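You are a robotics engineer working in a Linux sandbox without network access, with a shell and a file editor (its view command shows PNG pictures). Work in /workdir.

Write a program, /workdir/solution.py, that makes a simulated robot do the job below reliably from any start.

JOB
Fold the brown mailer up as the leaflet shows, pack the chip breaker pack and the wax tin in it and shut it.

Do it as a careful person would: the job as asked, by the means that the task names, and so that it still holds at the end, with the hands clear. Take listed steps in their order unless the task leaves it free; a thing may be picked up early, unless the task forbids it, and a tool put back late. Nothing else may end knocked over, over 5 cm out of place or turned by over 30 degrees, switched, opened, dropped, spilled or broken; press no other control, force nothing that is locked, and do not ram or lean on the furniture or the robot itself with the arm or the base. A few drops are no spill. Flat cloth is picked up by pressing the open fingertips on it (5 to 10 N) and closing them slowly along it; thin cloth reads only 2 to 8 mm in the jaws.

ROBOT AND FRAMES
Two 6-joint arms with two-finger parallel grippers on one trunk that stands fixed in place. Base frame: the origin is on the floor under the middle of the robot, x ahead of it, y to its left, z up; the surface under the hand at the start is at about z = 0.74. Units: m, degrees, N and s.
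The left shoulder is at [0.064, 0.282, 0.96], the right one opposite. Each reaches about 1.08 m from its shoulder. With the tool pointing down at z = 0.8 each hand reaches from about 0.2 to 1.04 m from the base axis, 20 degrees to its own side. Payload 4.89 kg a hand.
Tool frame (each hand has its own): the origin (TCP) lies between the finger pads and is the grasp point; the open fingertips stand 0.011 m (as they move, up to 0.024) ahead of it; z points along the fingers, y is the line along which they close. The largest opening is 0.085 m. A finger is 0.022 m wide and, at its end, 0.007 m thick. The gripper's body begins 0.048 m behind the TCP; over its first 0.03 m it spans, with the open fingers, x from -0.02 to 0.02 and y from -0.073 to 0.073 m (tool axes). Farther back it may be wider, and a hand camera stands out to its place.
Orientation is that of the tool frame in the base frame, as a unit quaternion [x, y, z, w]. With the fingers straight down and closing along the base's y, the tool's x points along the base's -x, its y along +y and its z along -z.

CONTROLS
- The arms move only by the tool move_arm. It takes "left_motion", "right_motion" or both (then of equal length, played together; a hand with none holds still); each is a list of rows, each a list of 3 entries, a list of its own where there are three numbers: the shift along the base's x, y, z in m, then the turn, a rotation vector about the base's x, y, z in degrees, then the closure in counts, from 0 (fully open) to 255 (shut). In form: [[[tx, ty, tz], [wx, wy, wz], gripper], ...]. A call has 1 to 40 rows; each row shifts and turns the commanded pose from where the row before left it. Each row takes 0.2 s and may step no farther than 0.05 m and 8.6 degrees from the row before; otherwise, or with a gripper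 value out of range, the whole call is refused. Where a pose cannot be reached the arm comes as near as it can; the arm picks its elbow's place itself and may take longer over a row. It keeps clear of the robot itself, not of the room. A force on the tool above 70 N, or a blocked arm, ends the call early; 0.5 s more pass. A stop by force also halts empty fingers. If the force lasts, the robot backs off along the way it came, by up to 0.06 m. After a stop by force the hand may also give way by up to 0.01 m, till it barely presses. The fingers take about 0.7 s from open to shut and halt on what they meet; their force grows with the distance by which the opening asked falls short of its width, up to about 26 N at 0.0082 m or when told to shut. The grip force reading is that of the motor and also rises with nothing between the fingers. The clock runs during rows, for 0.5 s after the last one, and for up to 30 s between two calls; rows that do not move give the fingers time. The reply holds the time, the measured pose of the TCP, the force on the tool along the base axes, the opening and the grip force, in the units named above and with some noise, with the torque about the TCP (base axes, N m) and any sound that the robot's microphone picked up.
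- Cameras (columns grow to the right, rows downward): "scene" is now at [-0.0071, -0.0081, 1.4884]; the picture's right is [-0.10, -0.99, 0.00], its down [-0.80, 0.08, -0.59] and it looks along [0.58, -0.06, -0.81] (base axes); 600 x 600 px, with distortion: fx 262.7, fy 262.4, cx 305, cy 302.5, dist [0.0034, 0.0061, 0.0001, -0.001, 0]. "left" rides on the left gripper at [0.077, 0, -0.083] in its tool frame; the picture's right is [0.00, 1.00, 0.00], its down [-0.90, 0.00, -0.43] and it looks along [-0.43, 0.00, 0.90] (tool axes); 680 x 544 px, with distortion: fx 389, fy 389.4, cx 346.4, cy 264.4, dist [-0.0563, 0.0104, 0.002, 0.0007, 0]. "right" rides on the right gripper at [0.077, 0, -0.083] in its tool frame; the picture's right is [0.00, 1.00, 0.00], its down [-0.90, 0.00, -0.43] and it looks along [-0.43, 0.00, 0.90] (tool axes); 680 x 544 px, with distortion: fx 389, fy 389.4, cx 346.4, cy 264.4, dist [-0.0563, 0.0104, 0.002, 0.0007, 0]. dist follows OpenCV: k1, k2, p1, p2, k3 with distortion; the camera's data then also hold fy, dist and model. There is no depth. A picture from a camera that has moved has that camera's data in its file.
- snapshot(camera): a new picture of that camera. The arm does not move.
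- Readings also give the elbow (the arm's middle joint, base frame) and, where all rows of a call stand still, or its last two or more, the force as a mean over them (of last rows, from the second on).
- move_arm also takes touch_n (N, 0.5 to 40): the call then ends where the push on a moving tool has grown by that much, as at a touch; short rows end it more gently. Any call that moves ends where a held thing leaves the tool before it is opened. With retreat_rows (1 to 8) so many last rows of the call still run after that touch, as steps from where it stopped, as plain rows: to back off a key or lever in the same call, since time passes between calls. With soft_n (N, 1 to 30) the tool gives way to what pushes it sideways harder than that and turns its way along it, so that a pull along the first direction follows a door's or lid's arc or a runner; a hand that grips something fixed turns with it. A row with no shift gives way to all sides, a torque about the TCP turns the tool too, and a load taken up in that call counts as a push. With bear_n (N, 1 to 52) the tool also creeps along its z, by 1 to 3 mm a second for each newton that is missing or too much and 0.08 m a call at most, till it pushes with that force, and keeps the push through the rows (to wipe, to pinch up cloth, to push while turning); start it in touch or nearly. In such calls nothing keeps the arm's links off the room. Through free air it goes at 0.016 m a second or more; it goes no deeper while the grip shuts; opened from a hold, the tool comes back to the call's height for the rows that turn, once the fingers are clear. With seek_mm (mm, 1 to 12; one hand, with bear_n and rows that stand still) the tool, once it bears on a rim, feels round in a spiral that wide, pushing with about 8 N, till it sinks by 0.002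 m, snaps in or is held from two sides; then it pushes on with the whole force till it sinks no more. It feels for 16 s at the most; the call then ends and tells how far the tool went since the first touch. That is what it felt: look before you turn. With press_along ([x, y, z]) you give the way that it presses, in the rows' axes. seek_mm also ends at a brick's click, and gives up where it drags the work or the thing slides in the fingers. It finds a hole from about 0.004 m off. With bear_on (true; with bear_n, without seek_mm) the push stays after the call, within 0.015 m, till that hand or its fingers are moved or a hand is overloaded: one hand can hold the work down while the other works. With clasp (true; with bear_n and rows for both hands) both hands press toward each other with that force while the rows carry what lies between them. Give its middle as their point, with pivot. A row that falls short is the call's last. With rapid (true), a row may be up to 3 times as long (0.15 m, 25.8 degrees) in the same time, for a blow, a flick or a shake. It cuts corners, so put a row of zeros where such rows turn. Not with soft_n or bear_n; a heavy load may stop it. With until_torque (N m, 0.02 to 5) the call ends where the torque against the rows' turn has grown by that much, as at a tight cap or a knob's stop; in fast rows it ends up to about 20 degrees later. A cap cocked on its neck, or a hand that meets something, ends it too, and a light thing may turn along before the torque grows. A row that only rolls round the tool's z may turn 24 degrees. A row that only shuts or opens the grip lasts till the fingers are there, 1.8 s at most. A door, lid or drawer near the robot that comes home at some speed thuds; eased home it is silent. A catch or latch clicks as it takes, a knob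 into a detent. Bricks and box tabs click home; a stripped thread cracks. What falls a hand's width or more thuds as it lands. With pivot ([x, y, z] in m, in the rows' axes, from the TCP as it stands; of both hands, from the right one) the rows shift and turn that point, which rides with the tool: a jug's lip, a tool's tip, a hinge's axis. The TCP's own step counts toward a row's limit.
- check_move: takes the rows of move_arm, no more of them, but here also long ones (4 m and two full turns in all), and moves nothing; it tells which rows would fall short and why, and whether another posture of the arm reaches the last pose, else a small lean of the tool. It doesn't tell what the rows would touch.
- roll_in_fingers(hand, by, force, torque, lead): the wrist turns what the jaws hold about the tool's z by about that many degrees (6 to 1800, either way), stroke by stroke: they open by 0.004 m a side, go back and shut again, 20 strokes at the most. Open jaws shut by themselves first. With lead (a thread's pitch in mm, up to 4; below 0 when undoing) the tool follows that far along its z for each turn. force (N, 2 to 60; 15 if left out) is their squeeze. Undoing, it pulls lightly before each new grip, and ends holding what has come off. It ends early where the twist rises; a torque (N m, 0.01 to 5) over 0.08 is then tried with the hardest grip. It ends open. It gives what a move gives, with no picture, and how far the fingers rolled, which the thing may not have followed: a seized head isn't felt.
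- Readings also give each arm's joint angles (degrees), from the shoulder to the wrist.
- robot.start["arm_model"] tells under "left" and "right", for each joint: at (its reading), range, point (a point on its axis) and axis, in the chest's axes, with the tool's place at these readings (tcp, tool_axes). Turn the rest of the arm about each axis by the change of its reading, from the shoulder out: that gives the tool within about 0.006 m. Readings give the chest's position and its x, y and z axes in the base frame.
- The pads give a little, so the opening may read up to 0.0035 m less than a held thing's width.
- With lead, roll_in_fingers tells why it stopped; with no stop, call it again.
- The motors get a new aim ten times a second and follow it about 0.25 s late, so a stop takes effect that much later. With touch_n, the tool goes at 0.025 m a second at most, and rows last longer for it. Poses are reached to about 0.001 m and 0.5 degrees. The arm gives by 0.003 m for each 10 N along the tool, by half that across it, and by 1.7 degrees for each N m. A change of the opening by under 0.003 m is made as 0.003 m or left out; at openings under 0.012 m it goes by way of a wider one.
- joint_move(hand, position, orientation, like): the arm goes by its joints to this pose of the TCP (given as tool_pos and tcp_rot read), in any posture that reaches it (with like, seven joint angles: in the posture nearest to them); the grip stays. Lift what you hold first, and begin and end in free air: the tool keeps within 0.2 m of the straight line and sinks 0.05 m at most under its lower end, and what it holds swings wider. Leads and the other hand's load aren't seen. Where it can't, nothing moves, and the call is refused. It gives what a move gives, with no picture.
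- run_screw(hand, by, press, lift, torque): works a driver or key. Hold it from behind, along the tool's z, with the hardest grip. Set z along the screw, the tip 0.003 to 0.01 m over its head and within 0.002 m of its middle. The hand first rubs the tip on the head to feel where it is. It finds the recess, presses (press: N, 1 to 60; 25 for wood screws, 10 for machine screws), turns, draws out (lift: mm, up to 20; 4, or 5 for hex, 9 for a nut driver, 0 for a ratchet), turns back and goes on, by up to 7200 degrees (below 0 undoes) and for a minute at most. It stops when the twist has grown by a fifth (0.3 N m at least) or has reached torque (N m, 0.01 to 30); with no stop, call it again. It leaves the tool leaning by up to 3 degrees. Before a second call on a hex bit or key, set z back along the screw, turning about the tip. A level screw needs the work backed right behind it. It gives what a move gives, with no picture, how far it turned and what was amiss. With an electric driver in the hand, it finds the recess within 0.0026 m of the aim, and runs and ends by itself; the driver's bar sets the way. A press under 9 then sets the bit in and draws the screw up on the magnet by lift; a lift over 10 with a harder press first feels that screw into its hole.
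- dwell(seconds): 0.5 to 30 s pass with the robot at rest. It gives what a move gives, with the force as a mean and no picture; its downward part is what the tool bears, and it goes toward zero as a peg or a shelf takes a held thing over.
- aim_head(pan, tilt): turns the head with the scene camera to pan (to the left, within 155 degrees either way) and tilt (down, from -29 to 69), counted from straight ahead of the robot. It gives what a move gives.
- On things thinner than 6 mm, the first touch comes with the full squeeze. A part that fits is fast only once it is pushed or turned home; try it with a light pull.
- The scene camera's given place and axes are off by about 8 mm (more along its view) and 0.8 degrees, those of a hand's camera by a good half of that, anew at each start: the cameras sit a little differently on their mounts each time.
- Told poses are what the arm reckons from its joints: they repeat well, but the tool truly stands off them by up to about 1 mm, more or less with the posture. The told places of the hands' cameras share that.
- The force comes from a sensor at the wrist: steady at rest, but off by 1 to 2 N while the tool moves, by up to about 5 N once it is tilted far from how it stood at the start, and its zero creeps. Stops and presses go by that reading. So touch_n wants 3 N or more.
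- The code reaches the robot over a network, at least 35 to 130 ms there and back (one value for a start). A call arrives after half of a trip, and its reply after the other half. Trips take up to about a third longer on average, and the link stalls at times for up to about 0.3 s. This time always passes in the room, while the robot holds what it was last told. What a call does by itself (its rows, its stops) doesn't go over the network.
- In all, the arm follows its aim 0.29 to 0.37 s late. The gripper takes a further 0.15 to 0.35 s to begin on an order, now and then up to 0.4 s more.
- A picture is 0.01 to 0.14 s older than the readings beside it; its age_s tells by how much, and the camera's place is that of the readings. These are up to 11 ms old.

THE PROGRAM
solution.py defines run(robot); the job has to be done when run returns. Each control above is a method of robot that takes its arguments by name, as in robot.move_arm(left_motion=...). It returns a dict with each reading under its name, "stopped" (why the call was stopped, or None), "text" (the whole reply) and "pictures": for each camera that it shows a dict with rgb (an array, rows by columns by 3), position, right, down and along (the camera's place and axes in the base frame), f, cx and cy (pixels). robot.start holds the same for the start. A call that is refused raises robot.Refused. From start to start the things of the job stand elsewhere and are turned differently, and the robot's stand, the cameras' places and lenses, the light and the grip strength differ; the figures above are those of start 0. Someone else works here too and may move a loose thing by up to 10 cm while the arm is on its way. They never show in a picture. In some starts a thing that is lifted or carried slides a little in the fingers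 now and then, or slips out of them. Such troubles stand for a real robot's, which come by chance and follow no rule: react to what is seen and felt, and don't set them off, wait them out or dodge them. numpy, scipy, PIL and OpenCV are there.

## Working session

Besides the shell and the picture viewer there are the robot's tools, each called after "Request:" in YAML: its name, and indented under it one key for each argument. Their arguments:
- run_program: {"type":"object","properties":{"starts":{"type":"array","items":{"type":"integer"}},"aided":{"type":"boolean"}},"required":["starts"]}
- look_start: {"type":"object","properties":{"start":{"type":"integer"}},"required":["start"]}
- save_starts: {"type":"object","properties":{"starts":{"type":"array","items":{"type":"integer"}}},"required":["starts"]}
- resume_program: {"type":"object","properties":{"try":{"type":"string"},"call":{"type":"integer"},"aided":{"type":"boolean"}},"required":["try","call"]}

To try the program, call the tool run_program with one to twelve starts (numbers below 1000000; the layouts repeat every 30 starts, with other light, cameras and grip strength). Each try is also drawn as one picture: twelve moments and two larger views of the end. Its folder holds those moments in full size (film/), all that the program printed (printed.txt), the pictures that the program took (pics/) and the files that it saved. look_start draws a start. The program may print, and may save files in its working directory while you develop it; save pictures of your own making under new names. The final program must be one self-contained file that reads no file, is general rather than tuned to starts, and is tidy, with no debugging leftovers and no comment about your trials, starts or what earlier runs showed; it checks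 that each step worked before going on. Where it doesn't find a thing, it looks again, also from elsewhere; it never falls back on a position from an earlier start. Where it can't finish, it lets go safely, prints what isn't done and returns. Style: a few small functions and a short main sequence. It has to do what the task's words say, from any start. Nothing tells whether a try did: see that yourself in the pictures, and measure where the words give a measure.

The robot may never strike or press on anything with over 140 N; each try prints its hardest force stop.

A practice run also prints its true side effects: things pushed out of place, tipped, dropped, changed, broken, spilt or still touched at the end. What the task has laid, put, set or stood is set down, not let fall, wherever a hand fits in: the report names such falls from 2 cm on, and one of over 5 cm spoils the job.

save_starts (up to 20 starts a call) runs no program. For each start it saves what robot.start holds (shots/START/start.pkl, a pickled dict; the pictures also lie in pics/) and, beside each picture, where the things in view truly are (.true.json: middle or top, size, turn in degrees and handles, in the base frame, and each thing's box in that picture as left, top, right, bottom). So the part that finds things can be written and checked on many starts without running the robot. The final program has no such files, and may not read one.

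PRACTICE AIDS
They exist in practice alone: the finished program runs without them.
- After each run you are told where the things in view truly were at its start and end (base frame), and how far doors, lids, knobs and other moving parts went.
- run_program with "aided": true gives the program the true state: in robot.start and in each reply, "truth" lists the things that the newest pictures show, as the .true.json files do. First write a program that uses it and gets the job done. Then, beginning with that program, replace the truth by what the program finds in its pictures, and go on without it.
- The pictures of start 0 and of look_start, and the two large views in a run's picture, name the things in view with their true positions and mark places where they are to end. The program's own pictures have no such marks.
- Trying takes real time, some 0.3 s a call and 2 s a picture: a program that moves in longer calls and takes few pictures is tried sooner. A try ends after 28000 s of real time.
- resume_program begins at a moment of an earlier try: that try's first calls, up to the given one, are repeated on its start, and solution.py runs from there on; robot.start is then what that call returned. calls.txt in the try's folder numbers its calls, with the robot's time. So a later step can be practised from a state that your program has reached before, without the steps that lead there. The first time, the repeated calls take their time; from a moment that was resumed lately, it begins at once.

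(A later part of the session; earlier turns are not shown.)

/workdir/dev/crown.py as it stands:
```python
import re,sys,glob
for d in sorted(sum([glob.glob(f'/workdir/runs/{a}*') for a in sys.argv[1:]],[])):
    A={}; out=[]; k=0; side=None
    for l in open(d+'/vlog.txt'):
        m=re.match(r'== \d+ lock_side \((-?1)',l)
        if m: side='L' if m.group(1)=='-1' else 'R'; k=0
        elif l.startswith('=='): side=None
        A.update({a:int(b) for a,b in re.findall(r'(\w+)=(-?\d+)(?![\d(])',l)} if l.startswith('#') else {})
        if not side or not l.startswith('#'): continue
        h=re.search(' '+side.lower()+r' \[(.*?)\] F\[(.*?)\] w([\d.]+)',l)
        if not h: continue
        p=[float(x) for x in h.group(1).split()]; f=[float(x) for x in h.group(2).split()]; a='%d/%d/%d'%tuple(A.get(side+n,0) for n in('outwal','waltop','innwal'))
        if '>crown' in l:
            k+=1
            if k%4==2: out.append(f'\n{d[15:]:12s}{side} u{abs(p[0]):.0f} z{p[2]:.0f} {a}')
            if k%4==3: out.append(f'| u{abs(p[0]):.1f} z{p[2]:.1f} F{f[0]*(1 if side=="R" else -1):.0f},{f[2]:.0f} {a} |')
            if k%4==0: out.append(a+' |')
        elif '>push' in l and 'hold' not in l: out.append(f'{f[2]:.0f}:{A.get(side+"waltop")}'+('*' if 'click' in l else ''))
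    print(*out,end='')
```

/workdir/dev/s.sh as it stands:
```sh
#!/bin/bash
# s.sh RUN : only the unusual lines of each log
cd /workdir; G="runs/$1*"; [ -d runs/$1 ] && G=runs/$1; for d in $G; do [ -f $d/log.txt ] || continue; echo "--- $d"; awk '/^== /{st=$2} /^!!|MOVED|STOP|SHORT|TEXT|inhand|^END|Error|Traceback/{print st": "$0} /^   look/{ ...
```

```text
truly, parts that move: brown mailer left inner wall turns from 90 (shut) to 0 (open) degrees: 0 at the start, 0 to 109.8 on the way, 90.7 at the end; brown mailer left wall top turns from 90 (shut) to 0 (open) degrees: 0 at the start, 0 to 92.8 on the way, 88.7 at the end; brown mailer left back ear turns from 90 (shut) to 0 (open) degrees: 0 at the start, -1.2 to 155.4 on the way, 91.1 at the end; brown mailer left outer wall turns from 90 (shut) to 0 (open) degrees: -0 at the start, -0.2 to 90.5 on the way, 89.5 at the end; brown mailer right lid wing turns from 90 (shut) to 0 (open) degrees: 0 at the start, -0.9 to 165.4 on the way, 98.3 at the end; brown mailer left lid wing turns from 90 (shut) to 0 (open) degrees: 0 at the start, 0 to 165.5 on the way, 97.6 at the end; brown mailer tuck flap turns from 90 (shut) to 0 (open) degrees: -0 at the start, -0 to 112.1 on the way, 88.3 at the end; brown mailer lid turns from 90 (shut) to 0 (open) degrees: -0 at the start, -6.6 to 91.2 on the way, 91.2 at the end
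The mailer is folded, packed and shut.

start 26: the program ran to its end; ended at 888 s after 403 calls; force stops 0; side effects: none; picture: runs/050_start26/film.png
truly, at the start (base frame, m): brown mailer middle [0.463, 0.083, 0.741], turned -87.0 degrees; chip breaker pack middle [0.626, 0.331, 0.748], turned -62.0 degrees; brown mailer inside top [0.467, 0.083, 0.743], turned -87.0 degrees; wax tin middle [0.553, -0.308, 0.748], turned 2.0 degrees; short lattice strip middle [0.553, 0.457, 0.75], turned -2.0 degrees; short lattice strip middle [0.557, 0.503, 0.75], turned -1.0 degrees; brown mailer right inner wall middle [0.475, -0.11, 0.741], turned to 0.0 degrees (shut 90.0, open 0.0); short lattice strip middle [0.561, 0.549, 0.75], turned 0.0 degrees; brown mailer left lid wing middle [0.622, 0.201, 0.741], turned to 0.0 degrees (shut 90.0, open 0.0); brown mailer right wall top middle [0.473, -0.078, 0.741], turned to 0.0 degrees (shut 90.0, open 0.0); brown mailer right outer wall middle [0.471, -0.045, 0.741], turned to -0.0 degrees (shut 90.0, open 0.0); brown mailer right back ear middle [0.552, -0.031, 0.741], turned to 0.0 degrees (shut 90.0, open 0.0); short lattice strip middle [0.565, 0.595, 0.75], turned 1.0 degrees; brown mailer left back ear middle [0.538, 0.206, 0.741], turned to 0.0 degrees (shut 90.0, open 0.0); brown mailer right front ear middle [0.388, -0.041, 0.741], turned to -0.0 degrees (shut 90.0, open 0.0); brown mailer left inner wall middle [0.451, 0.275, 0.741], turned to 0.0 degrees (shut 90.0, open 0.0)
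truly, at the end (base frame, m): brown mailer middle [0.474, -0.021, 0.741], turned -83.0 degrees; chip breaker pack middle [0.474, -0.024, 0.751], turned -83.0 degrees; brown mailer inside top [0.478, -0.021, 0.743], turned -83.0 degrees; wax tin middle [0.478, -0.019, 0.767], turned 3.0 degrees; brown mailer right wall top middle [0.486, -0.116, 0.8], turned to 92.5 degrees (shut 90.0, open 0.0); brown mailer left wall top middle [0.462, 0.073, 0.8], turned to 91.5 degrees (shut 90.0, open 0.0); brown mailer right outer wall middle [0.487, -0.119, 0.771], turned to 89.5 degrees (shut 90.0, open 0.0); brown mailer right lid wing middle [0.486, -0.104, 0.777], turned to 99.6 degrees (shut 90.0, open 0.0); brown mailer left outer wall middle [0.461, 0.076, 0.771], turned to 89.5 degrees (shut 90.0, open 0.0); brown mailer left lid wing middle [0.464, 0.063, 0.777], turned to 95.7 degrees (shut 90.0, open 0.0); brown mailer right inner wall middle [0.486, -0.112, 0.771], turned to 86.8 degrees (shut 90.0, open 0.0); brown mailer right back ear middle [0.516, -0.112, 0.769], turned to 89.5 degrees (shut 90.0, open 0.0); brown mailer left inner wall middle [0.462, 0.069, 0.771], turned to 87.8 degrees (shut 90.0, open 0.0); brown mailer right front ear middle [0.456, -0.12, 0.77], turned to 89.5 degrees (shut 90.0, open 0.0); brown mailer lid middle [0.474, -0.021, 0.798], turned to 91.2 degrees (shut 90.0, open 0.0); brown mailer back wall middle [0.527, -0.015, 0.771], turned to 91.2 degrees (shut 90.0, open 0.0)
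truly, parts that move: brown mailer right inner wall turns from 90 (shut) to 0 (open) degrees: 0 at the start, 0 to 114.5 on the way, 86.8 at the end; brown mailer left lid wing turns from 90 (shut) to 0 (open) degrees: 0 at the start, 0 to 161.7 on the way, 95.7 at the end; brown mailer right wall top turns from 90 (shut) to 0 (open) degrees: 0 at the start, -0.1 to 98.9 on the way, 92.5 at the end; brown mailer right outer wall turns from 90 (shut) to 0 (open) degrees: -0 at the start, -0.1 to 90.5 on the way, 89.5 at the end; brown mailer right back ear turns from 90 (shut) to 0 (open) degrees: 0 at the start, -1.1 to 154.9 on the way, 89.5 at the end; brown mailer left back ear turns from 90 (shut) to 0 (open) degrees: 0 at the start, -1 to 152 on the way, 90 at the end; brown mailer right front ear turns from 90 (shut) to 0 (open) degrees: -0 at the start, -0.2 to 156.1 on the way, 89.5 at the end; brown mailer left inner wall turns from 90 (shut) to 0 (open) degrees: 0 at the start, 0 to 112.3 on the way, 87.8 at the end
pack_breakers: the chip breaker pack is not well held
The mailer is folded, packed and shut.
```

```bash
cd /workdir && dev/s.sh 050 2>&1 | cut -c1-220 | head -90; python3 dev/crown.py 050
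```

```text
--- runs/050_start13
14: inhand #277 chip breaker pack [-2. 0.6 21.1] tilt 0
15: inhand #308 wax tin [-0.1 -0.2 16.9] tilt 0
15: inhand #313 chip breaker pack [ 1.6 -3.9 49.5] tilt 0
15: inhand #314 chip breaker pack [ 1.9 -3.4 33.5] tilt 0
19: !! The mailer is folded, packed and shut.
19: END #388 t=888 bacwal=91 frowal=89 Lbacear=90 Lfroear=91 Linnwal=89 Loutwal=90 Lwaltop=90 Lwin=98 lid=91 Rbacear=90 Rfroear=90 Rinnwal=88 Routwal=90 Rwaltop=92 Rwin=98 tuc=89
--- runs/050_start15
14: inhand #292 chip breaker pack [ 0.2 -0. 19. ] tilt 0
14: !! FAULT ('pack', 4, 1, 0) #296
14: !! pack_breakers: the chip breaker pack is not well held
14: !! pack_breakers: the fingers came down on the chip breaker pack
14: !! pack_breakers: the fingers came down on the chip breaker pack
14: TEXT ["right hand out of reach: row 7 (row 7: the arm would meet the robot's body; short by 0.031 m and 5.0 degrees)"] pack_breakers:1187>pack:1175>pick:1079
14: TEXT ["right hand out of reach: row 1 (row 1: the arm would meet the robot's body; short by 0.032 m and 5.0 degrees)"] pack_breakers:1187>pack:1175>pick:1079
14: TEXT ["right hand out of reach: row 1 (row 1: the arm would meet the robot's body; short by 0.034 m and 6.0 degrees)"] pack_breakers:1187>pack:1175>pick:1079
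14: TEXT ["right hand out of reach: row 1 (row 1: the arm would meet the robot's body; short by 0.035 m and 6.0 degrees)"] pack_breakers:1187>pack:1175>pick:1079
14: TEXT ["right hand out of reach: row 1 (row 1: the arm would meet the robot's body; short by 0.035 m and 6.0 degrees)"] pack_breakers:1187>pack:1175>pick:1079
14: TEXT ["right hand out of reach: row 1 (row 1: the arm would meet the robot's body; short by 0.035 m and 6.0 degrees)"] pack_breakers:1187>pack:1175>pick:1079
14: TEXT ["right hand out of reach: row 1 (row 1: the arm would meet the robot's body; short by 0.035 m and 6.0 degrees)"] pack_breakers:1187>pack:1175>pick:1079
14: TEXT ["right hand out of reach: row 1 (row 1: the arm would meet the robot's body; short by 0.035 m and 6.0 degrees)"] pack_breakers:1187>pack:1175>pick:1079
14: !! pack_breakers: the arm does not get there
14: !! Stopped: pack_breakers keeps failing. Not done: pack_breakers, pack_tin, fold_wing, fold_wing, bend_tuck, shut_lid
14: END #371 t=794 bacwal=89 frowal=89 Lbacear=90 Lfroear=91 Linnwal=86 Loutwal=90 Lwaltop=93 Lwin=0 lid=-1 Rbacear=90 Rfroear=90 Rinnwal=87 Routwal=90 Rwaltop=92 Rwin=-1 tuc=-1
--- runs/050_start16
13: STOP #260 row 14 (right hand): the held thing left the tool lock_side:1027>roll_in:997
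14: inhand #295 chip breaker pack [-1.1 0.7 18.9] tilt 0
15: inhand #325 wax tin [-0.5 -0.7 16.8] tilt 0
15: !! FAULT ('tin', 4, 1, 0) #329
15: !! pack_tin: the wax tin is not well held
15: inhand #356 chip breaker pack [ 0.7 -0.6 49.2] tilt 0
15: inhand #357 chip breaker pack [ 1. -0.5 33.8] tilt 0
19: STOP #423 row 25 (right hand): the held thing left the tool shut_lid:1268
19: !! The mailer is folded, packed and shut.
19: END #434 t=979 bacwal=91 frowal=89 Lbacear=90 Lfroear=90 Linnwal=90 Loutwal=90 Lwaltop=90 Lwin=98 lid=91 Rbacear=90 Rfroear=90 Rinnwal=87 Routwal=90 Rwaltop=93 Rwin=99 tuc=88
--- runs/050_start19
14: inhand #278 chip breaker pack [-0.1 -0.4 20.5] tilt 0
14: !! FAULT ('pack', 3, 0, 0) #281
14: !! pack_breakers: the chip breaker pack is not well held
14: !! pack_breakers: the chip breaker pack is not to be seen
14: !! pack_breakers: the chip breaker pack is not to be seen
14: !! pack_breakers: the chip breaker pack is not to be seen
14: !! Stopped: pack_breakers keeps failing. Not done: pack_breakers, pack_tin, fold_wing, fold_wing, bend_tuck, shut_lid
14: END #335 t=742 bacwal=89 frowal=89 Lbacear=90 Lfroear=90 Linnwal=89 Loutwal=90 Lwaltop=90 Lwin=0 lid=-1 Rbacear=91 Rfroear=91 Rinnwal=86 Routwal=90 Rwaltop=93 Rwin=-1 tuc=1
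--- runs/050_start20
14: inhand #277 chip breaker pack [-2.4 0.3 20.2] tilt 0
15: inhand #307 wax tin [-0.4 0.3 18.1] tilt 0
15: !! FAULT ('tin', 3, 0, 0) #310
15: !! pack_tin: the wax tin is not well held
15: MOVED #338 wax tin by [24. -1. 0.] yaw 0.0 tilt 0 pack_tin:1191>pack:1174>centre:1158
15: inhand #350 chip breaker pack [ 3.6 -2.9 49.5] tilt 0
15: inhand #351 chip breaker pack [ 3.7 -2.8 33.7] tilt 0
19: !! The mailer is folded, packed and shut.
19: END #425 t=968 bacwal=91 frowal=89 Lbacear=91 Lfroear=91 Linnwal=90 Loutwal=90 Lwaltop=90 Lwin=98 lid=90 Rbacear=90 Rfroear=90 Rinnwal=87 Routwal=90 Rwaltop=92 Rwin=98 tuc=89
--- runs/050_start21
13: STOP #255 row 18 (right hand): the held thing left the tool lock_side:1027>roll_in:997
14: inhand #290 chip breaker pack [ 0.6 -0. 19.3] tilt 0
14: !! FAULT ('pack', 3, 0, 0.35) #293
14: !! pack_breakers: the chip breaker pack is not well held
14: STOP #315 row 4 (left hand): the force on the tool passed its limit at 70 N (the readings are from after the stop); the commanded pose is now the mea pack_breakers:1187>pack:1175>pick:10
14: !! pack_breakers: row 4 (left hand): the force on the tool passed its limit at 70 N (the readings are from after the stop)
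14: MOVED #335 chip breaker pack by [12. 0. 0.] yaw -2.0 tilt 1 pack_breakers:1187>pack:1175>pick:1084
14: !! pack_breakers: the fingers came down on the chip breaker pack
14: MOVED #337 chip breaker pack by [ -4. -35. -24.] yaw 1.0 tilt 32 withdraw:698
14: !! pack_breakers: something is in the way of the fingers
14: !! Stopped: pack_breakers keeps failing. Not done: pack_breakers, pack_tin, fold_wing, fold_wing, bend_tuck, shut_lid
14: END #356 t=785 bacwal=89 frowal=90 Lbacear=90 Lfroear=90 Linnwal=87 Loutwal=90 Lwaltop=92 Lwin=-1 lid=-2 Rbacear=91 Rfroear=90 Rinnwal=86 Routwal=90 Rwaltop=93 Rwin=-1 tuc=0
--- runs/050_start22
13: STOP #245 row 16 (right hand): the held thing left the tool lock_side:1027>roll_in:997
14: inhand #281 chip breaker pack [ 0.6 -0.2 18.9] tilt 0
15: inhand #312 wax tin [-0.2 -0.6 18.3] tilt 0
15: inhand #317 chip breaker pack [ 1.4 -3.8 50.7] tilt 0
15: inhand #318 chip breaker pack [ 2.2 -4.1 34.7] tilt 0
19: !! The mailer is folded, packed and shut.
19: END #394 t=906 bacwal=91 frowal=89 Lbacear=91 Lfroear=91 Linnwal=90 Loutwal=90 Lwaltop=90 Lwin=99 lid=91 Rbacear=90 Rfroear=90 Rinnwal=87 Routwal=90 Rwaltop=92 Rwin=98 tuc=88
--- runs/050_start23
13: STOP #259 row 22 (right hand): the held thing left the tool lock_side:1027>roll_in:997
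14: inhand #294 chip breaker pack [-2.1 0.9 19.6] tilt 0
14: STOP #295 row 16 (left hand): the held thing left the tool pack_breakers:1187>pack:1177>lay_in:1138>carry:1433>carry:1091
14: !! pack_breakers: the chip breaker pack is not well held
15: inhand #349 wax tin [-1.2 -0.1 17.4] tilt 0
15: inhand #353 wax tin [-1.3 -0.1 16. ] tilt 2
15: inhand #354 chip breaker pack [ 2.3 -3.5 49.2] tilt 0
15: inhand #354 wax tin [-1.7 -0.4 16.2] tilt 2
15: inhand #355 chip breaker pack [ 2.5 -3.5 33.5] tilt 0
15: inhand #355 wax tin [-1.6 -0.4 16.5] tilt 2
19: STOP #420 row 25 (right hand): the held thing left the tool shut_lid:1268
19: !! The mailer is folded, packed and shut.
19: END #431 t=968 bacwal=91 frowal=89 Lbacear=91 Lfroear=91 Linnwal=88 Loutwal=90 Lwaltop=92 Lwin=97 lid=91 Rbacear=90 Rfroear=90 Rinnwal=86 Routwal=90 Rwaltop=93 Rwin=98 tuc=88
--- runs/050_start25

50_start13  L u106 z73 90/1/26 | u93.6 z60.8 F1,34 90/96/26 | 90/56/26 | 38:82* 39:83 40:85 
50_start13  R u106 z72 90/3/26 | u93.1 z61.2 F3,32 90/94/26 | 90/55/26 | 34:80* 36:80
50_start15  L u105 z73 90/5/26 | u91.9 z60.7 F-0,34 90/94/26 | 90/55/26 | 35:82* 39:84 39:86 
50_start15  R u105 z72 90/5/31 | u91.5 z61.3 F0,35 90/96/29 | 90/56/29 | 33:82* 33:82
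50_start16  L u106 z72 90/1/26 | u92.9 z60.1 F0,33 90/95/26 | 90/56/26 | 29:82* 46:82 46:85 
50_start16  R u105 z73 90/5/32 | u92.2 z61.6 F-0,37 90/95/29 | 90/56/29 | 32:81* 46:81 45:84
50_start19  L u106 z72 90/4/27 | u92.1 z61.0 F0,32 90/95/27 | 90/55/27 | 32:81* 33:83 
50_start19  R u105 z73 90/5/28 | u93.3 z60.8 F1,32 90/96/26 | 90/56/26 | 31:81* 32:81
50_start20  L u105 z73 90/1/25 | u91.4 z60.8 F0,32 90/95/25 | 90/56/25 | 41:65 47:80* 50:82 
50_start20  R u106 z72 90/4/28 | u92.0 z60.8 F0,33 90/94/26 | 90/55/26 | 42:60 47:76 52:81*
50_start21  L u105 z73 90/3/26 | u91.8 z61.0 F1,30 90/96/26 | 89/56/26 | 30:82* 31:84 
50_start21  R u105 z73 90/4/26 | u91.7 z60.9 F0,32 90/95/26 | 90/56/26 | 26:81* 27:82
50_start22  L u107 z73 89/1/25 | u93.7 z61.6 F0,30 89/94/25 | 89/55/25 | 36:69 45:81* 49:83 
50_start22  R u105 z72 90/4/28 | u92.4 z61.3 F1,36 90/96/28 | 90/56/28 | 42:60 43:80* 51:82
50_start23  L u106 z72 90/1/27 | u93.9 z60.9 F1,34 90/96/27 | 90/56/27 | 31:82* 32:82 
50_start23  R u105 z72 90/5/29 | u92.2 z61.4 F-0,34 90/94/27 | 90/55/27 | 30:80* 31:80
50_start25  L u104 z72 90/4/26 | u90.8 z61.3 F1,31 90/89/26 | 90/53/26 | 29:82* 30:82 
50_start25  R u105 z72 90/4/26 | u93.1 z60.9 F1,36 90/96/26 | 90/57/26 | 22:81* 22:81
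50_start26  L u105 z72 90/3/26 | u92.0 z61.6 F0,32 90/95/26 | 90/56/26 | 29:83* 29:85 
50_start26  R u104 z72 90/6/29 | u91.9 z60.7 F-0,31 89/97/26 | 89/56/26 | 28:81* 29:84
50_start3   L u106 z72 90/4/26 | u91.2 z61.2 F0,33 90/94/26 | 90/55/26 | 33:81* 42:82 48:82 
50_start3   R u106 z72 90/1/25 | u92.7 z60.7 F1,33 90/95/25 | 90/56/25 | 42:60 50:63 
50_start3   R u106 z74 52/53/67 | u93.1 z61.1 F0,31 54/36/84 | 54/46/84 | 44:59 48:61 
50_start3   R u104 z73 52/52/69 | u91.5 z61.2 F-1,34 54/33/87 | 54/46/87 | 38:60 47:81* 53:81
50_start7   L u106 z72 90/1/26 | u92.9 z61.0 F-0,37 90/95/26 | 90/56/26 | 28:82* 40:84 
50_start7   R u107 z72 90/1/27 | u93.8 z60.8 F0,36 90/95/27 | 90/57/27 | 33:81* 39:83
```

```bash
cd /workdir && cat src/a_geo.py src/c_mot.py src/d_bench.py
```

```text
"""Fold a die-cut mailer, pack the chip breaker pack and the wax tin, and shut it.

Lengths are in mm, angles in degrees. Moves are laid out in the mailer's frame: its origin is on the
table under the middle of the floor panel, u points to the right, v towards the lid and z up.
A side is RIGHT (+1) or LEFT (-1); it names both a hand and a half of the mailer.
"""
import itertools
import re
from collections import namedtuple

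import cv2
import numpy as np
from scipy.spatial.transform import Rotation

RIGHT, LEFT = 1, -1
NAME = {RIGHT: "right", LEFT: "left"}
TABLE = 740.0
UP = np.array([0.0, 0.0, 1.0])
PLACE = {"x": 20, "y": 20, "yaw": 5}  # How far off a thing may be that has only been found roughly.


class Trouble(Exception):
    """A step went wrong and may be tried again."""


class Lost(Trouble):
    """The mailer is not seen where it was."""


class GiveUp(Exception):
    """The job cannot be finished."""


# ---------------------------------------------------------------- poses of the tool

def vec(*parts):
    return np.array(parts, float)


def sin(angle):
    return np.sin(np.radians(angle))


def cos(angle):
    return np.cos(np.radians(angle))


def turn(axis, angle):
    return Rotation.from_rotvec(np.multiply(axis, angle, dtype=float), degrees=True)


class Pose(namedtuple("Pose", "point rot width")):
    """Place of the TCP, orientation of the tool and opening of the fingers."""

    def shift(self, *by):
        return self._replace(point=self.point + np.ravel(by))

    def turned(self, axis, angle):
        return Pose(turn(axis, angle).apply(self.point), turn(axis, angle) * self.rot, self.width)

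    def opened(self, width):
        return self._replace(width=width)


def tool(camera=-90, out=0, back=0, side=RIGHT):
    """Fingers down with the camera at this bearing from outward, then leant outward and to the back."""
    if side == LEFT:
        camera, out = 180 - camera, -out
    return turn((-back, out, 0), 1) * turn(UP, camera - 180) * Rotation.from_quat([0, 1, 0, 0])


def finger_length(width):
    """How far the fingertips stand ahead of the TCP."""
    return np.sqrt(57.5 ** 2 - (width / 2 - 5.7) ** 2) - 33.2


def tip(point, rot, width=0):
    """The middle between the fingertips at this point."""
    return Pose(vec(*point) - rot.apply([0, 0, finger_length(width)]), rot, width)


def against(point, normal, rot):
    """The shut fingertips touching the plane with this point and normal."""
    x, y, z = np.abs(rot.inv().apply(normal))
    return tip(vec(*point) + normal * (11 * x + max(6.5 * y, 12.5 * y - 6 * z)), rot)


def corner(point, rot):
    """The shut fingertips' edge that faces away from the camera at this point."""
    return tip(point + rot.apply([11, 0, 0]), rot)


def lookout(side):
    """Where a hand waits: above all flaps, with the mailer in view of its camera."""
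    return tip((200 * side, 10, 280), tool(-90, 22, 3, side))



def beside(side, pose, height):
    """The pose moved out to where the way to the front of the box is clear of the raised lid."""
    return pose._replace(point=vec(250 * side, min(pose.point[1], 170), height))

# ---------------------------------------------------------------- moving the hands

class Hands:
    """Drives both hands along poses given in the frame of `box`, and keeps their readings."""

    def __init__(self, robot, box):
        self.robot, self.box, self.reply = robot, box, robot.start
        self.aim = {side: self.read(side) for side in NAME}
        self.tare = {side: np.zeros(3) for side in NAME}

    def read(self, side):
        """The measured pose in the base frame."""
        name = NAME[side]
        return Pose(1000 * vec(*self.reply[name + "_tool_pos"]), Rotation.from_quat(self.reply[name + "_tcp_rot"]),
                    1000 * self.reply[name + "_opening"])

    def to_base(self, pose):
        origin, rot = self.box.frame()
        return Pose(origin + rot.apply(pose.point), rot * pose.rot, pose.width)

    def to_box(self, pose):
        origin, rot = self.box.frame()
        return Pose(rot.inv().apply(pose.point - origin), rot.inv() * pose.rot, pose.width)

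    def aimed(self, side):
        return self.to_box(self.aim[side])

    def measured(self, side):
        return self.to_box(self.read(side))

    def force(self, side):
        return self.box.frame()[1].inv().apply(self.reply[NAME[side] + "_wrist_force"] - self.tare[side])

    def settle(self, side):
        """Take the present pose as the commanded one."""
        self.aim[side] = self.read(side).opened(self.aim[side].width)

    def zero(self, side):
        """In free air: take the present force reading as no force."""
        self.tare[side] = vec(*self.reply[NAME[side] + "_wrist_force"])
        self.settle(side)

    def wait(self, seconds):
        self.reply = self.robot.dwell(seconds=seconds)

    def move(self, side, *poses, step=45, touch=None):
        return self.move_both({side: poses}, step, touch)

    def move_both(self, paths, step=45, touch=None):
        """Follow the paths in rows of at most `step`; True if a touch of `touch` newtons ended them."""
        rows = split(self.aim, {side: [self.to_base(pose) for pose in path] for side, path in paths.items()}, step)
        idle = [side for side in NAME if side not in paths]
        harmless = ["held thing"] + [f"({NAME[side]} hand)" for side in idle]
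        for _ in range(len(rows) // 40 + 8):
            bearing = {side: [self.aim[side]] for side in idle if self.force(side)[2] > 3}
            done, stop = self.send(rows[:40], touch)
            if stop and bearing:  # A stop also slackens the hand that holds the work down.
                self.send(split(self.aim, bearing, 4)[:40])
            if stop and not any(words in stop for words in harmless):
                if touch and "as was asked" in stop:
                    return True
                raise Trouble(stop)
            rows = rows[done:] or (rows[-1:] if stop else [])
            if not rows:
                return False
            rows = split(self.aim, {side: [row[side] for row in rows] for side in paths}, 45.1)
        raise Trouble("the arm does not get there")

    def send(self, rows, touch=None):
        """Gives how many of the rows were played, and why the call was stopped, if it was."""
        order = {"touch_n": touch} if touch else {}
        for side in rows[0]:
            poses = [self.aim[side]] + [row[side] for row in rows]
            order[NAME[side] + "_motion"] = [
                [((b.point - a.point) / 1000).tolist(), (b.rot * a.rot.inv()).as_rotvec(degrees=True).tolist(),
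                 int(round(np.clip(255 - 3 * b.width, 0, 255)))] for a, b in zip(poses, poses[1:])]
        self.reply = self.robot.move_arm(**order)
        stop, text = self.reply["stopped"], self.reply["text"]
        last = re.search(r"row (\d+)", stop or " ".join(re.findall(r"out of reach.*", text)))
        done = int(last.group(1)) if last else len(rows)
        self.aim.update(rows[done - 1])
        for side, name in NAME.items():
            if stop or f"{name} hand out of reach" in text:
                self.settle(side)
        return done, stop

    def push(self, side, normal, force, first, stiffness=3.0, slack=1.0, most=20):
        """Go against `normal`, by `first` and then by feel, till the tool bears with `force`; True if it does."""
        axis = self.aimed(side).rot.apply(UP)
        way = -(normal + axis * (axis @ normal))
        way /= -way @ normal
        by = gone = first
        while gone <= most:
            self.move(side, self.aimed(side).shift(way * by), step=4)
            missing = force - self.force(side) @ normal
            if missing < slack:
                return True
            by = np.clip(missing / stiffness, 0.5, max(2.5, force / 6))
            gone += by
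        return False


def split(aim, paths, step):
    """Rows of poses from `aim` through the paths, each within the limits of one row."""
    rows, last = [], {side: aim[side] for side in paths}
    for k in range(max(map(len, paths.values()))):
        goal = {side: path[min(k, len(path) - 1)] for side, path in paths.items()}
        shifts = {side: goal[side].point - last[side].point for side in paths}
        turns = {side: (goal[side].rot * last[side].rot.inv()).as_rotvec(degrees=True) for side in paths}
        count = int(max(max(np.linalg.norm(shifts[side]) / step, np.linalg.norm(turns[side]) / 8.4)
                        for side in paths) - 1e-6) + 1
        rows += [{side: Pose(last[side].point + part * shifts[side], turn(turns[side], part) * last[side].rot,
                             goal[side].width) for side in paths} for part in np.arange(1, count + 1) / count]
        last = goal
    return rows


# ---------------------------------------------------------------- hands and cameras together

class Bench(Hands):
    """The hands, the cameras, and what these have shown of the three things."""

    def __init__(self, robot):
        self.mailer = Thing("mailer", mailer_panels(), 3, brown)
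        self.breakers = Item("chip breaker pack", oblong(67.5, 27.5), 16, navy, 8, oblong(62.5, 22.5), 1)
        self.tin = Item("wax tin", circle(26.4), 17, green_rimmed, 5, circle(22.5), -1)
        super().__init__(robot, self.mailer)
        self.mounts = {camera: np.zeros(6) for camera in ("scene", "left", "right")}
        chest, arms = vec(*robot.start["chest position"]), robot.start["arm_model"]
        self.shoulders = {side: 1000 * (chest + arms[name]["point"][0]) for side, name in NAME.items()}
        self.room = None
        self.exits = {side: [] for side in NAME}

    def angle(self, panel):
        return self.mailer.state[panel]

    def view(self, camera):
        arms = [hull for side, name in NAME.items() for hull in
                arm_hulls(self.read(side), 1000 * vec(*self.reply[name + "_elbow"]), self.shoulders[side])]
        picture = self.robot.snapshot(camera=camera)["pictures"][camera]
        return View(picture, self.mounts[camera], arms).balance(self.mailer.point(0, 110, 0))

    def view_from(self, side, pose):
        self.move(side, pose, pose)
        return self.view(NAME[side])

    def outlooks(self):
        """Views of the table: by the head with the hands out of its way, then by the hands."""
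        down = Rotation.from_quat([0, 1, 0, 0])
        self.move_both({side: [self.aimed(side).shift(0, 0, max(0, TABLE + 320 - self.aim[side].point[2])),
                               self.to_box(Pose(vec(500, -400 * side, TABLE + 340), down, 0))] for side in NAME})
        yield self.view("scene")
        self.reply = self.robot.aim_head(pan=0, tilt=55)
        yield self.view("scene")
        for side, x in itertools.product(NAME, (420, 640)):
            yield self.view_from(side, self.to_box(Pose(vec(x, -220 * side, TABLE + 350), down, 0)))
            if x > 500:
                self.move(side, self.to_box(Pose(vec(500, -400 * side, TABLE + 340), down, 0)))

    def find(self, thing):
        """Search the table for the thing; gives the view that shows it."""
        for view in self.outlooks():
            if search(thing, view, thing.point(0, 0, 0), 550, range(-180, 180, 6)):
                fit(thing, [view.balance(self.mailer.point(0, 110, 0))], PLACE, reaches=(6, 4, 3))
                return view
        raise Trouble(f"the {thing.name} is not to be seen")

    def look(self, side, unsure=()):
        """Bring the mailer's model up to date with this hand's camera; the `unsure` panels may be at any angle."""
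        mailer, view = self.mailer, self.view_from(side, lookout(side))
        for panel in unsure:
            scan(mailer, [view], {panel: range(0, 121, 8)})
        before = dict(mailer.state)
        play = {"x": 6, "y": 6, "yaw": 2, **{panel: 4 for panel in mailer.state if panel in mailer.panels}}
        if fit(mailer, [view], play) > 0.55:
            return view
        mailer.state.update(before)
        if search(mailer, view, mailer.point(0, 0, 0), 140, before["yaw"] + np.arange(-45, 46, 3)):
            if fit(mailer, [view], play) > 0.5:
                return view
        mailer.state.update(before)
        raise Lost("the mailer does not look as it should")

    def withdraw(self, side):
        """Let go of any card, leave the work by the way noted in `exits`, and go to the lookout."""
        here = self.measured(side)
        if self.aim[side].width == 0 and 4 < here.width < 40:
            self.move(side, here.opened(here.width + 26))
        here = here.opened(self.aim[side].width)
        way = [here.shift(offset) for offset in self.exits[side]] or [here]
        self.exits[side] = []
        way.append(way[-1].shift(0, 0, max(0, 150 - way[-1].point[2])))
        if way[-1].point[1] > 170:
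            way.append(beside(side, way[-1], max(220, way[-1].point[2])))
        self.move(side, *way, lookout(side))
```

```bash
cd /workdir && sed -n 1,330p src/e_steps.py
```

```text
# ---------------------------------------------------------------- getting ready

def slide(bench, needs, effort):
    """Slide the mailer, with a hand on each side of it, to where it is best worked on; False if it lies well."""
    mailer, (u, v, lean) = bench.mailer, needs.handle
    x, y, spin = best_move(mailer, bench.room, bench.shoulders, needs, effort)
    if not (x or y or spin):
        return False
    presses = {side: tip((u * side, v, 3), tool(-90, lean, 0, side)) for side in NAME}
    bench.move_both({side: [pose.shift(50 * side, 0, 280), pose.shift(0, 0, 40)] for side, pose in presses.items()})
    for side, pose in presses.items():
        press(bench, side, pose, 10)
    shift = mailer.frame()[1].inv().apply([x, y, 0])
    parts = np.linspace(0, 1, int(max(np.linalg.norm(shift) / 8, abs(spin) / 2)) + 2)
    bench.move_both({side: [bench.aimed(side).turned(UP, spin * part).shift(shift * part) for part in parts]
                     for side in NAME})
    for key, by in zip(PLACE, (x, y, spin)):
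        mailer.state[key] += by
    bench.move_both({side: [bench.aimed(side).shift(0, 0, 14), bench.aimed(side).shift(35 * side, 0, 150)]
                     for side in NAME})
    return True


def make_room(bench):
    for effort in (1.5, 3, 6):
        bench.room = survey(bench.mailer, bench.find(bench.mailer))
        if not slide(bench, FOR_END_WALLS, effort):
            return
    bench.find(bench.mailer)


def make_room_at_sides(bench):
    """With the lid up, the mailer can go farther back, where the arms can work on its sides."""
    for effort in (1, 4):
        bench.look(RIGHT)
        if not slide(bench, FOR_SIDE_WALLS, effort):
            return
    bench.look(RIGHT)


def calibrate(bench):
    """Find how each hand's camera sits on its mount, from three views of the flat blank."""
    mailer, views = bench.mailer, {side: [] for side in NAME}
    for place in (lambda side: tip((190 * side, 20, 226), tool(0, 20, 0, side)),
                  lambda side: tip((170 * side, 60, 160), tool(-140, 10, 10, side)), lookout):
        bench.move_both({side: [place(side)] * 2 for side in NAME})
        for side, name in NAME.items():
            views[side].append(bench.view(name))
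    for side, name in NAME.items():
        bench.mounts[name][:] = 0
        fit(mailer, views[side], PLACE, reaches=(40, 30, 20))
        mount = (bench.mounts[name], vec(4, 4, 5, 0.4, 0.4, 0.4))
        if fit(mailer, views[side], PLACE, [mount], (30, 24, 20, 16, 12, 12, 8, 8, 6, 4, 3, 3)) < 0.6:
            raise Lost("the views of the blank do not agree")


# ---------------------------------------------------------------- holding and prying

def press(bench, side, pose, force):
    """Come down gently on what should lie at `pose`, and bear on it."""
    if bench.move(side, pose.shift(0, 0, 7), touch=10):
        raise Trouble("something is in the way of the fingers")
    bench.zero(side)
    if not bench.push(side, UP, force, 7 + force / 4, slack=force / 7, most=16 + force / 3):
        raise Trouble("there is nothing under the fingers")


def hold(bench, side, pose, *way):
    """Hold the mailer down, coming by way of these offsets, and let the other hand see how it lies."""
    bench.move(side, *(pose.shift(offset) for offset in way))
    bench.exits[side] = [(0, 0, 10), *reversed(way)]
    press(bench, side, pose, 28)
    bench.look(-side)
    if np.linalg.norm(bench.measured(side).point - pose.point) > 15:
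        raise Trouble("the mailer is not where it was")


def hold_floor(bench, side):
    hold(bench, side, against((14 * side, -8, 3), UP, tool(0, 22, 0, side)), (40 * side, 0, 120), (5 * side, 0, 60))


def verify(bench, side, least, expected):
    """Take the hand away, and see that panels stand at their `least` angle; `expected` is where they should rest."""
    bench.withdraw(side)
    bench.mailer.state.update(expected)
    bench.look(side, least)
    for panel, angle in least.items():
        if bench.angle(panel) < angle:
            raise Trouble(f"the {panel} stands at only {bench.angle(panel):.0f} degrees")


def pry(bench, side, edge, outward, rot, radius, force, angle):
    """Push against an edge of the flat blank and lift it by friction, about the crease `radius` away."""
    outward = vec(*outward, 0)
    above = tip(vec(*edge, 7) - 6 * outward, rot)
    bench.move(side, above.shift(0, 0, 70), above.shift(0, 0, 20), above)
    bench.zero(side)
    if not bench.push(side, UP, 4, 5.5, most=10):
        raise Trouble("the fingers did not feel the blank")
    level = bench.aimed(side).shift(0, 0, bench.force(side)[2] / 2.7)
    outside = level.shift(25 * outward)
    bench.move(side, level.shift(0, 0, 4), outside.shift(0, 0, 4), outside.shift(0, 0, -2.5), step=12)
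    if not bench.push(side, outward, force, 8 + force / 4, stiffness=2.5, slack=0.7):
        raise Trouble("the fingers found no edge")
    seated, radius = bench.aimed(side), radius - force / 4

    def arc(a):
        return seated.shift((radius - min(a / 48, 0.5)) * (outward * cos(a) + UP * sin(a)) - radius * outward)

    bench.move(side, *map(arc, np.linspace(0, angle, 16)[1:]))
    held = bench.force(side) @ (outward * cos(angle) + UP * sin(angle)) > 1.5
    bench.wait(3)
    clear = seated.shift(12 * outward)
    bench.move(side, arc(0.8 * angle).shift(3 * outward), arc(0.55 * angle).shift(12 * outward),
               clear.shift(0, 0, angle * radius / 240), clear.shift(0, 0, 3), step=8)
    if not held:
        raise Trouble("the edge slipped off the fingers")


# ---------------------------------------------------------------- front wall, back wall and ears

def break_back_crease(bench):
    """Bend the blank once along the back wall's crease, so that the lid stands off the table."""
    hold(bench, LEFT, against((25, 88, 3), UP, tool(-90, -30, 10)), (0, 0, 60))
    pry(bench, RIGHT, (32, -112.5), (0, -1), tool(), 166.5, 9, 40)
    bench.mailer.state["back wall"] = 20


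def raise_front_wall(bench):
    def edge(a):
        return tip((32, -63 - 58.5 * cos(a) - 1.5 * sin(a), max(2, 58.5 * sin(a) - 10)), tool())

    def face(a):
        normal = vec(0, -sin(a), -cos(a))
        point = vec(32, -53.5 - 48 * cos(a), 1.5 + 48 * sin(a)) + 1.5 * normal
        return against(point, normal, tool(-90, np.interp(a, (90, 137), (0, 15))))

    hold(bench, LEFT, against((15, 25, 3), UP, tool(-90, -30, 15)), (0, 0, 60))
    if bench.angle("front wall") < 15:
        pry(bench, RIGHT, (32, -112.5), (0, -1), tool(), 58.5, 13, 42)
    else:
        bench.move(RIGHT, edge(0).shift(0, -12, 80), edge(0).shift(0, -12, 2))
    bench.move(RIGHT, *map(edge, range(10, 91, 4)), *map(face, range(97, 139, 4)))
    bench.wait(8)
    bench.move(RIGHT, face(120), face(100), tip((32, -95, 50), tool()), tip((60, -95, 110), tool()), step=10)
    verify(bench, RIGHT, {"front wall": 65}, {"front wall": 80})


def raise_back_wall(bench):
    """Hook the fingers under the raised corner of the right wing and lift."""
    def hook(a):
        rot = (turn((0, 1, 0), np.interp(a, (25, 60), (0, 30)))
               * turn((-0.94, 0.34, 0), np.interp(a, (30, 70), (12, 0))) * tool(-110))
        return tip(vec(102, 54 + 152 * cos(a), 1 + 152 * sin(a)) + rot.apply([-11, 0, min(20, 152 * sin(a) - 4)]), rot)

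    hold(bench, LEFT, against((35, 0, 3), UP, tool(-90, -35, -10)), (0, 0, 110))
    bench.move(RIGHT, hook(6).shift(15, 8, 95), hook(6).shift(4, 12, 60), hook(6).shift(4, 12, 0))
    bench.move(RIGHT, *map(hook, range(6, 94, 3)))
    bench.wait(3)
    bench.move(RIGHT, hook(93).shift(5, 50, -10), hook(93).shift(20, 90, -5), hook(93).shift(50, 110, 60), step=10)
    verify(bench, RIGHT, {"back wall": 35}, {"back wall": 50})


def set_back_wall(bench):
    """Bend the back wall far over, by the lid, so that it stays up."""
    def behind(a):
        lid, reach = a + np.interp(a, (47, 90), (0, 11)), np.interp(a, (70, 100), (157, 142))
        point = vec(20, 54 + 59 * cos(a) + reach * cos(lid),
                    1.5 + 59 * sin(a) + reach * sin(lid) - np.interp(a, (70, 100), (14, 0)))
        normal = vec(0, sin(max(90, a + 14)), -cos(max(90, a + 14)))
        return against(point + 1.5 * normal, normal, tool(-90, 10))

    hold(bench, LEFT, against((-150, -15, 3), UP, tool(-90, -42)), (0, 0, 130), (0, 0, 30))
    bench.move(RIGHT, behind(36).shift(140, -20, 120), behind(36).shift(60, 0, 60), behind(36).shift(0, 5, 40))
    bench.move(RIGHT, *map(behind, range(36, 138, 3)))
    bench.wait(8)
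    bench.move(RIGHT, *map(behind, range(130, 65, -10)), behind(70).shift(0, 0, 50))
    verify(bench, RIGHT, {"back wall": 68}, {"back wall": 80})


def fold_ears(bench, side):
    """Fold the back ear, then the front ear of this side far in; they spring back to upright."""
    def ear(end, a):
        up, inward = vec(0, end * cos(75), sin(75)), vec(0, -end * sin(75), cos(75))
        along, normal = vec(side * cos(a), 0, 0) + inward * sin(a), vec(side * sin(a), 0, 0) - inward * cos(a)
        reach, rot = 38, tool(-90, 15, -5, side)
        if end > 0:
            reach = np.interp(a, (0, 40, 80), (43, 45, 38))
            rot = tool(np.interp(a, (20, 100), (-15, -90)), np.interp(a, (35, 110), (36, 15)),
                       np.interp(a, (0, 60), (0, -12)), side)
        return against(vec(95 * side, 54 * end, 1.5) + 26 * up + reach * along + 1.5 * normal, normal, rot)

    back, front = NAME[side] + " back ear", NAME[side] + " front ear"
    hold_floor(bench, -side)
    for end, panel, way_in, way_out in ((1, back, [(30, 0, 60), (25, 0, 0)], [(15, -10, 0), (15, -30, 55)]),
                                        (-1, front, [(0, -18, 55), (0, -12, 0)], [(15, 0, 0), (15, 0, 70)])):
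        if bench.angle(panel) < 70:
            bench.move(side, *(ear(end, -15).shift(u * side, v, z) for u, v, z in way_in), ear(end, -15))
            bench.move(side, *(ear(end, a) for a in range(-8, 161, 8)))
            bench.wait(8)
            bench.move(side, *(ear(end, a) for a in range(150, 70, -15)),
                       *(ear(end, 75).shift(u * side, v, z) for u, v, z in way_out))
    verify(bench, side, {back: 70, front: 70}, {back: 92, front: 92})


# ---------------------------------------------------------------- side walls

def flap(side):
    return [f"{NAME[side]} {part}" for part in ("outer wall", "wall top", "inner wall")]


def on_flap(side, outer, top, inner, reach):
    """The point on the outside of the inner wall, `reach` from its crease, for these three crease angles."""
    def along(a):
        return vec(side * cos(a), 0, sin(a))

    end = outer + top + inner
    return (vec(98.3 * side, 0, 1.5) + 59.1 * along(outer) + 6.7 * along(outer + top)
            + reach * along(end) + 1.5 * along(end - 90))


def raise_side(bench, side):
    """Lift the side flap, so that it stays half up."""
    def under(outer, top, inner):
        lean = np.interp(outer, (40, 90), (28, 15))
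        rot = tool(0, lean, 0, side)
        if outer + top + inner > 90 - lean:
            return corner(on_flap(side, outer, top, inner, 41), rot)
        pose = corner(on_flap(side, outer, top, inner, 56.4) + rot.apply([0, 0, 15.4]), rot)
        return pose.shift(0, 0, max(0, 1 + 11 * sin(lean) + 24 * cos(lean) - pose.point[2]))

    outer, top, inner = flap(side)
    hold_floor(bench, -side)
    if bench.angle(outer) + bench.angle(top) + bench.angle(inner) < 15:
        pry(bench, side, (220.5 * side, 0), (side, 0), tool(0, 0, 0, side), 62, 9, 56)
    else:
        bench.move(side, under(0, 0, 10).shift(10 * side, 0, 100))
    angles = [(0, 0, 18), (0, 0, 24), (1, 2, 28), (3, 4, 31), (6, 6, 34), (10, 7, 36)]
    angles += [(a, 8 + a / 30, 35 + a / 7) for a in range(14, 80, 4)]
    bench.move(side, under(0, 0, 10).shift(10 * side, 0, 4), under(0, 0, 10).shift(3 * side, 0, 0),
               *(under(*three) for three in angles))
    bench.wait(3)
    bench.move(side, *(under(a, 4, 30) for a in (75, 60, 45)), under(30, 4, 30).shift(30 * side, 0, 20), step=12)
    verify(bench, side, {outer: 25}, {outer: 42, top: 2, inner: 26})


def hold_ears(bench, side):
    """Bear on the tips of both ears of this side, which pulls the front and back walls upright."""
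    def spread(wall):
        v, z = 54 + 48.8 * cos(wall) - 36 * sin(wall), 1.5 + 48.8 * sin(wall) + 36 * cos(wall)
        return tip((95 * side, 0, z), tool(0, 4, 0, side), 2 * v - 13)

    bench.look(side)
    bench.move(side, spread(70).shift(0, 0, 60), *[spread(70).shift(0, 0, 12)] * 3)
    bench.exits[side] = [(0, 0, 70)]
    bench.zero(side)
    bench.move(side, spread(70).shift(0, 0, -2), *(spread(a).shift(0, 0, -3) for a in (*range(72, 91, 2), 90)), step=4)
    if not bench.push(side, UP, 8.5, 1, slack=2, most=6):
        raise Trouble("the ears give way")
    bench.mailer.state.update({"front wall": 87, "back wall": 88})
    bench.look(-side)


def crown(bench, side):
    """Stand the outer wall up, and flatten the narrow strip that is to be the wall's top."""
    def behind(outer, top):
        lean = np.interp(outer + top, (40, 90, 140), (28, 15, 0))
        return corner(on_flap(side, outer, top, 28, 9), tool(0, lean, 0, side))

    bench.move(side, *(behind(32, 0).shift(u * side, 0, z) for u, z in ((70, 90), (50, 10), (12, 0))))
    bench.move(side, *(behind(a, a / 20) for a in range(34, 91, 4)))
    bent = behind(90, 72)
    bench.move(side, *(behind(90, a) for a in (12, 20, 30, 40, 50, 62)), bent, bent.shift(0, 0, -14), step=2)
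    if bench.measured(side).point[2] > tip((0, 0, 62.3), tool()).point[2]:
        # The strip has caught on the front wall, which leans back out as the other hand eases off.
        bench.move_both({side: [behind(90, 50)] * 3, -side: [bench.aimed(-side).shift(0, 0, 1.2)]}, step=2)
        bench.move(side, bent, bent.shift(0, 0, -14), step=2)
    bench.wait(6)
    bench.move(side, *(bent.shift(u * side, 0, z) for u, z in ((0, 0), (10, 12), (50, 40), (120, 55))), step=15)


def roll_in(bench, side):
    """Scoop the flap up between the open fingers, and roll the inner wall over the ears."""
    def scoop(u, z, width, lean):
        middle = vec(u * side, 0, z) - width / 2 * vec(side * cos(lean), 0, -sin(lean))
        return tip(middle, tool(-90, lean, 0, side), width)

    def rolled(a):
        top = np.interp(a, (60, 145, 180), (34, 98, 80))
        u, _, z = on_flap(side, 90, top, a - top, 45)
        low = min(z, np.interp(a, (60, 112), (50, 42)))
        across, up = 100.3 - u * side, z - low
        return scoop(100.3, low, np.hypot(across, up), np.degrees(np.arctan2(up, across)))

    rise = [scoop(100.3 + 48 * cos(a), 1.5 + 48 * sin(a), 85, 55) for a in range(45, 91, 9)]
    bench.move(side, scoop(215, 130, 85, 40), scoop(200, 70, 85, 48), scoop(195, 36, 85, 50))
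    bench.move(side, scoop(150, 35, 85, 55), *rise, *(scoop(100.3, 50, gap, 55) for gap in (76, 68, 60, 60)), step=10)
    bench.move(side, *map(rolled, range(60, 151, 10)), astride(side, 91, 22, -10, 33), astride(side, 92, 22, -10, 28),
               step=4)


def astride(side, u, z, lean=0, width=0):
    """One finger on either face of a side wall."""
    return tip((u * side, 0, z), tool(-90, lean, 0, side), width)


def latch(bench, side):
    """Pinch the doubled wall and drag it down till its tabs click into the floor; gives how thick it then is."""
    bench.move(side, *[astride(side, 93, 22.5, -10)] * 4,
               *(astride(side, 95 + lean / 5, 22.5, lean) for lean in (-8, -7, -5, -4, -2, 0)))
    bench.push(side, UP, 52, 14, slack=4, most=24)
    slid = bench.measured(side)
    width = 36 if slid.width < 12 else 70
    bench.move(side, slid.opened(0))
    bench.move(side, slid.opened(width))
    bench.move(side, astride(side, 95, 77).opened(width))
    return slid.width


def lock_side(bench, side):
    """Fold this side's flap into a double wall that holds the ears and locks into the floor."""
    outer, top, inner = flap(side)
    if bench.angle(flap(-side)[0]) < 80:
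        hold_ears(bench, -side)
    else:
        hold_floor(bench, -side)
    crown(bench, side)
    roll_in(bench, side)
    thickness = latch(bench, side)
```

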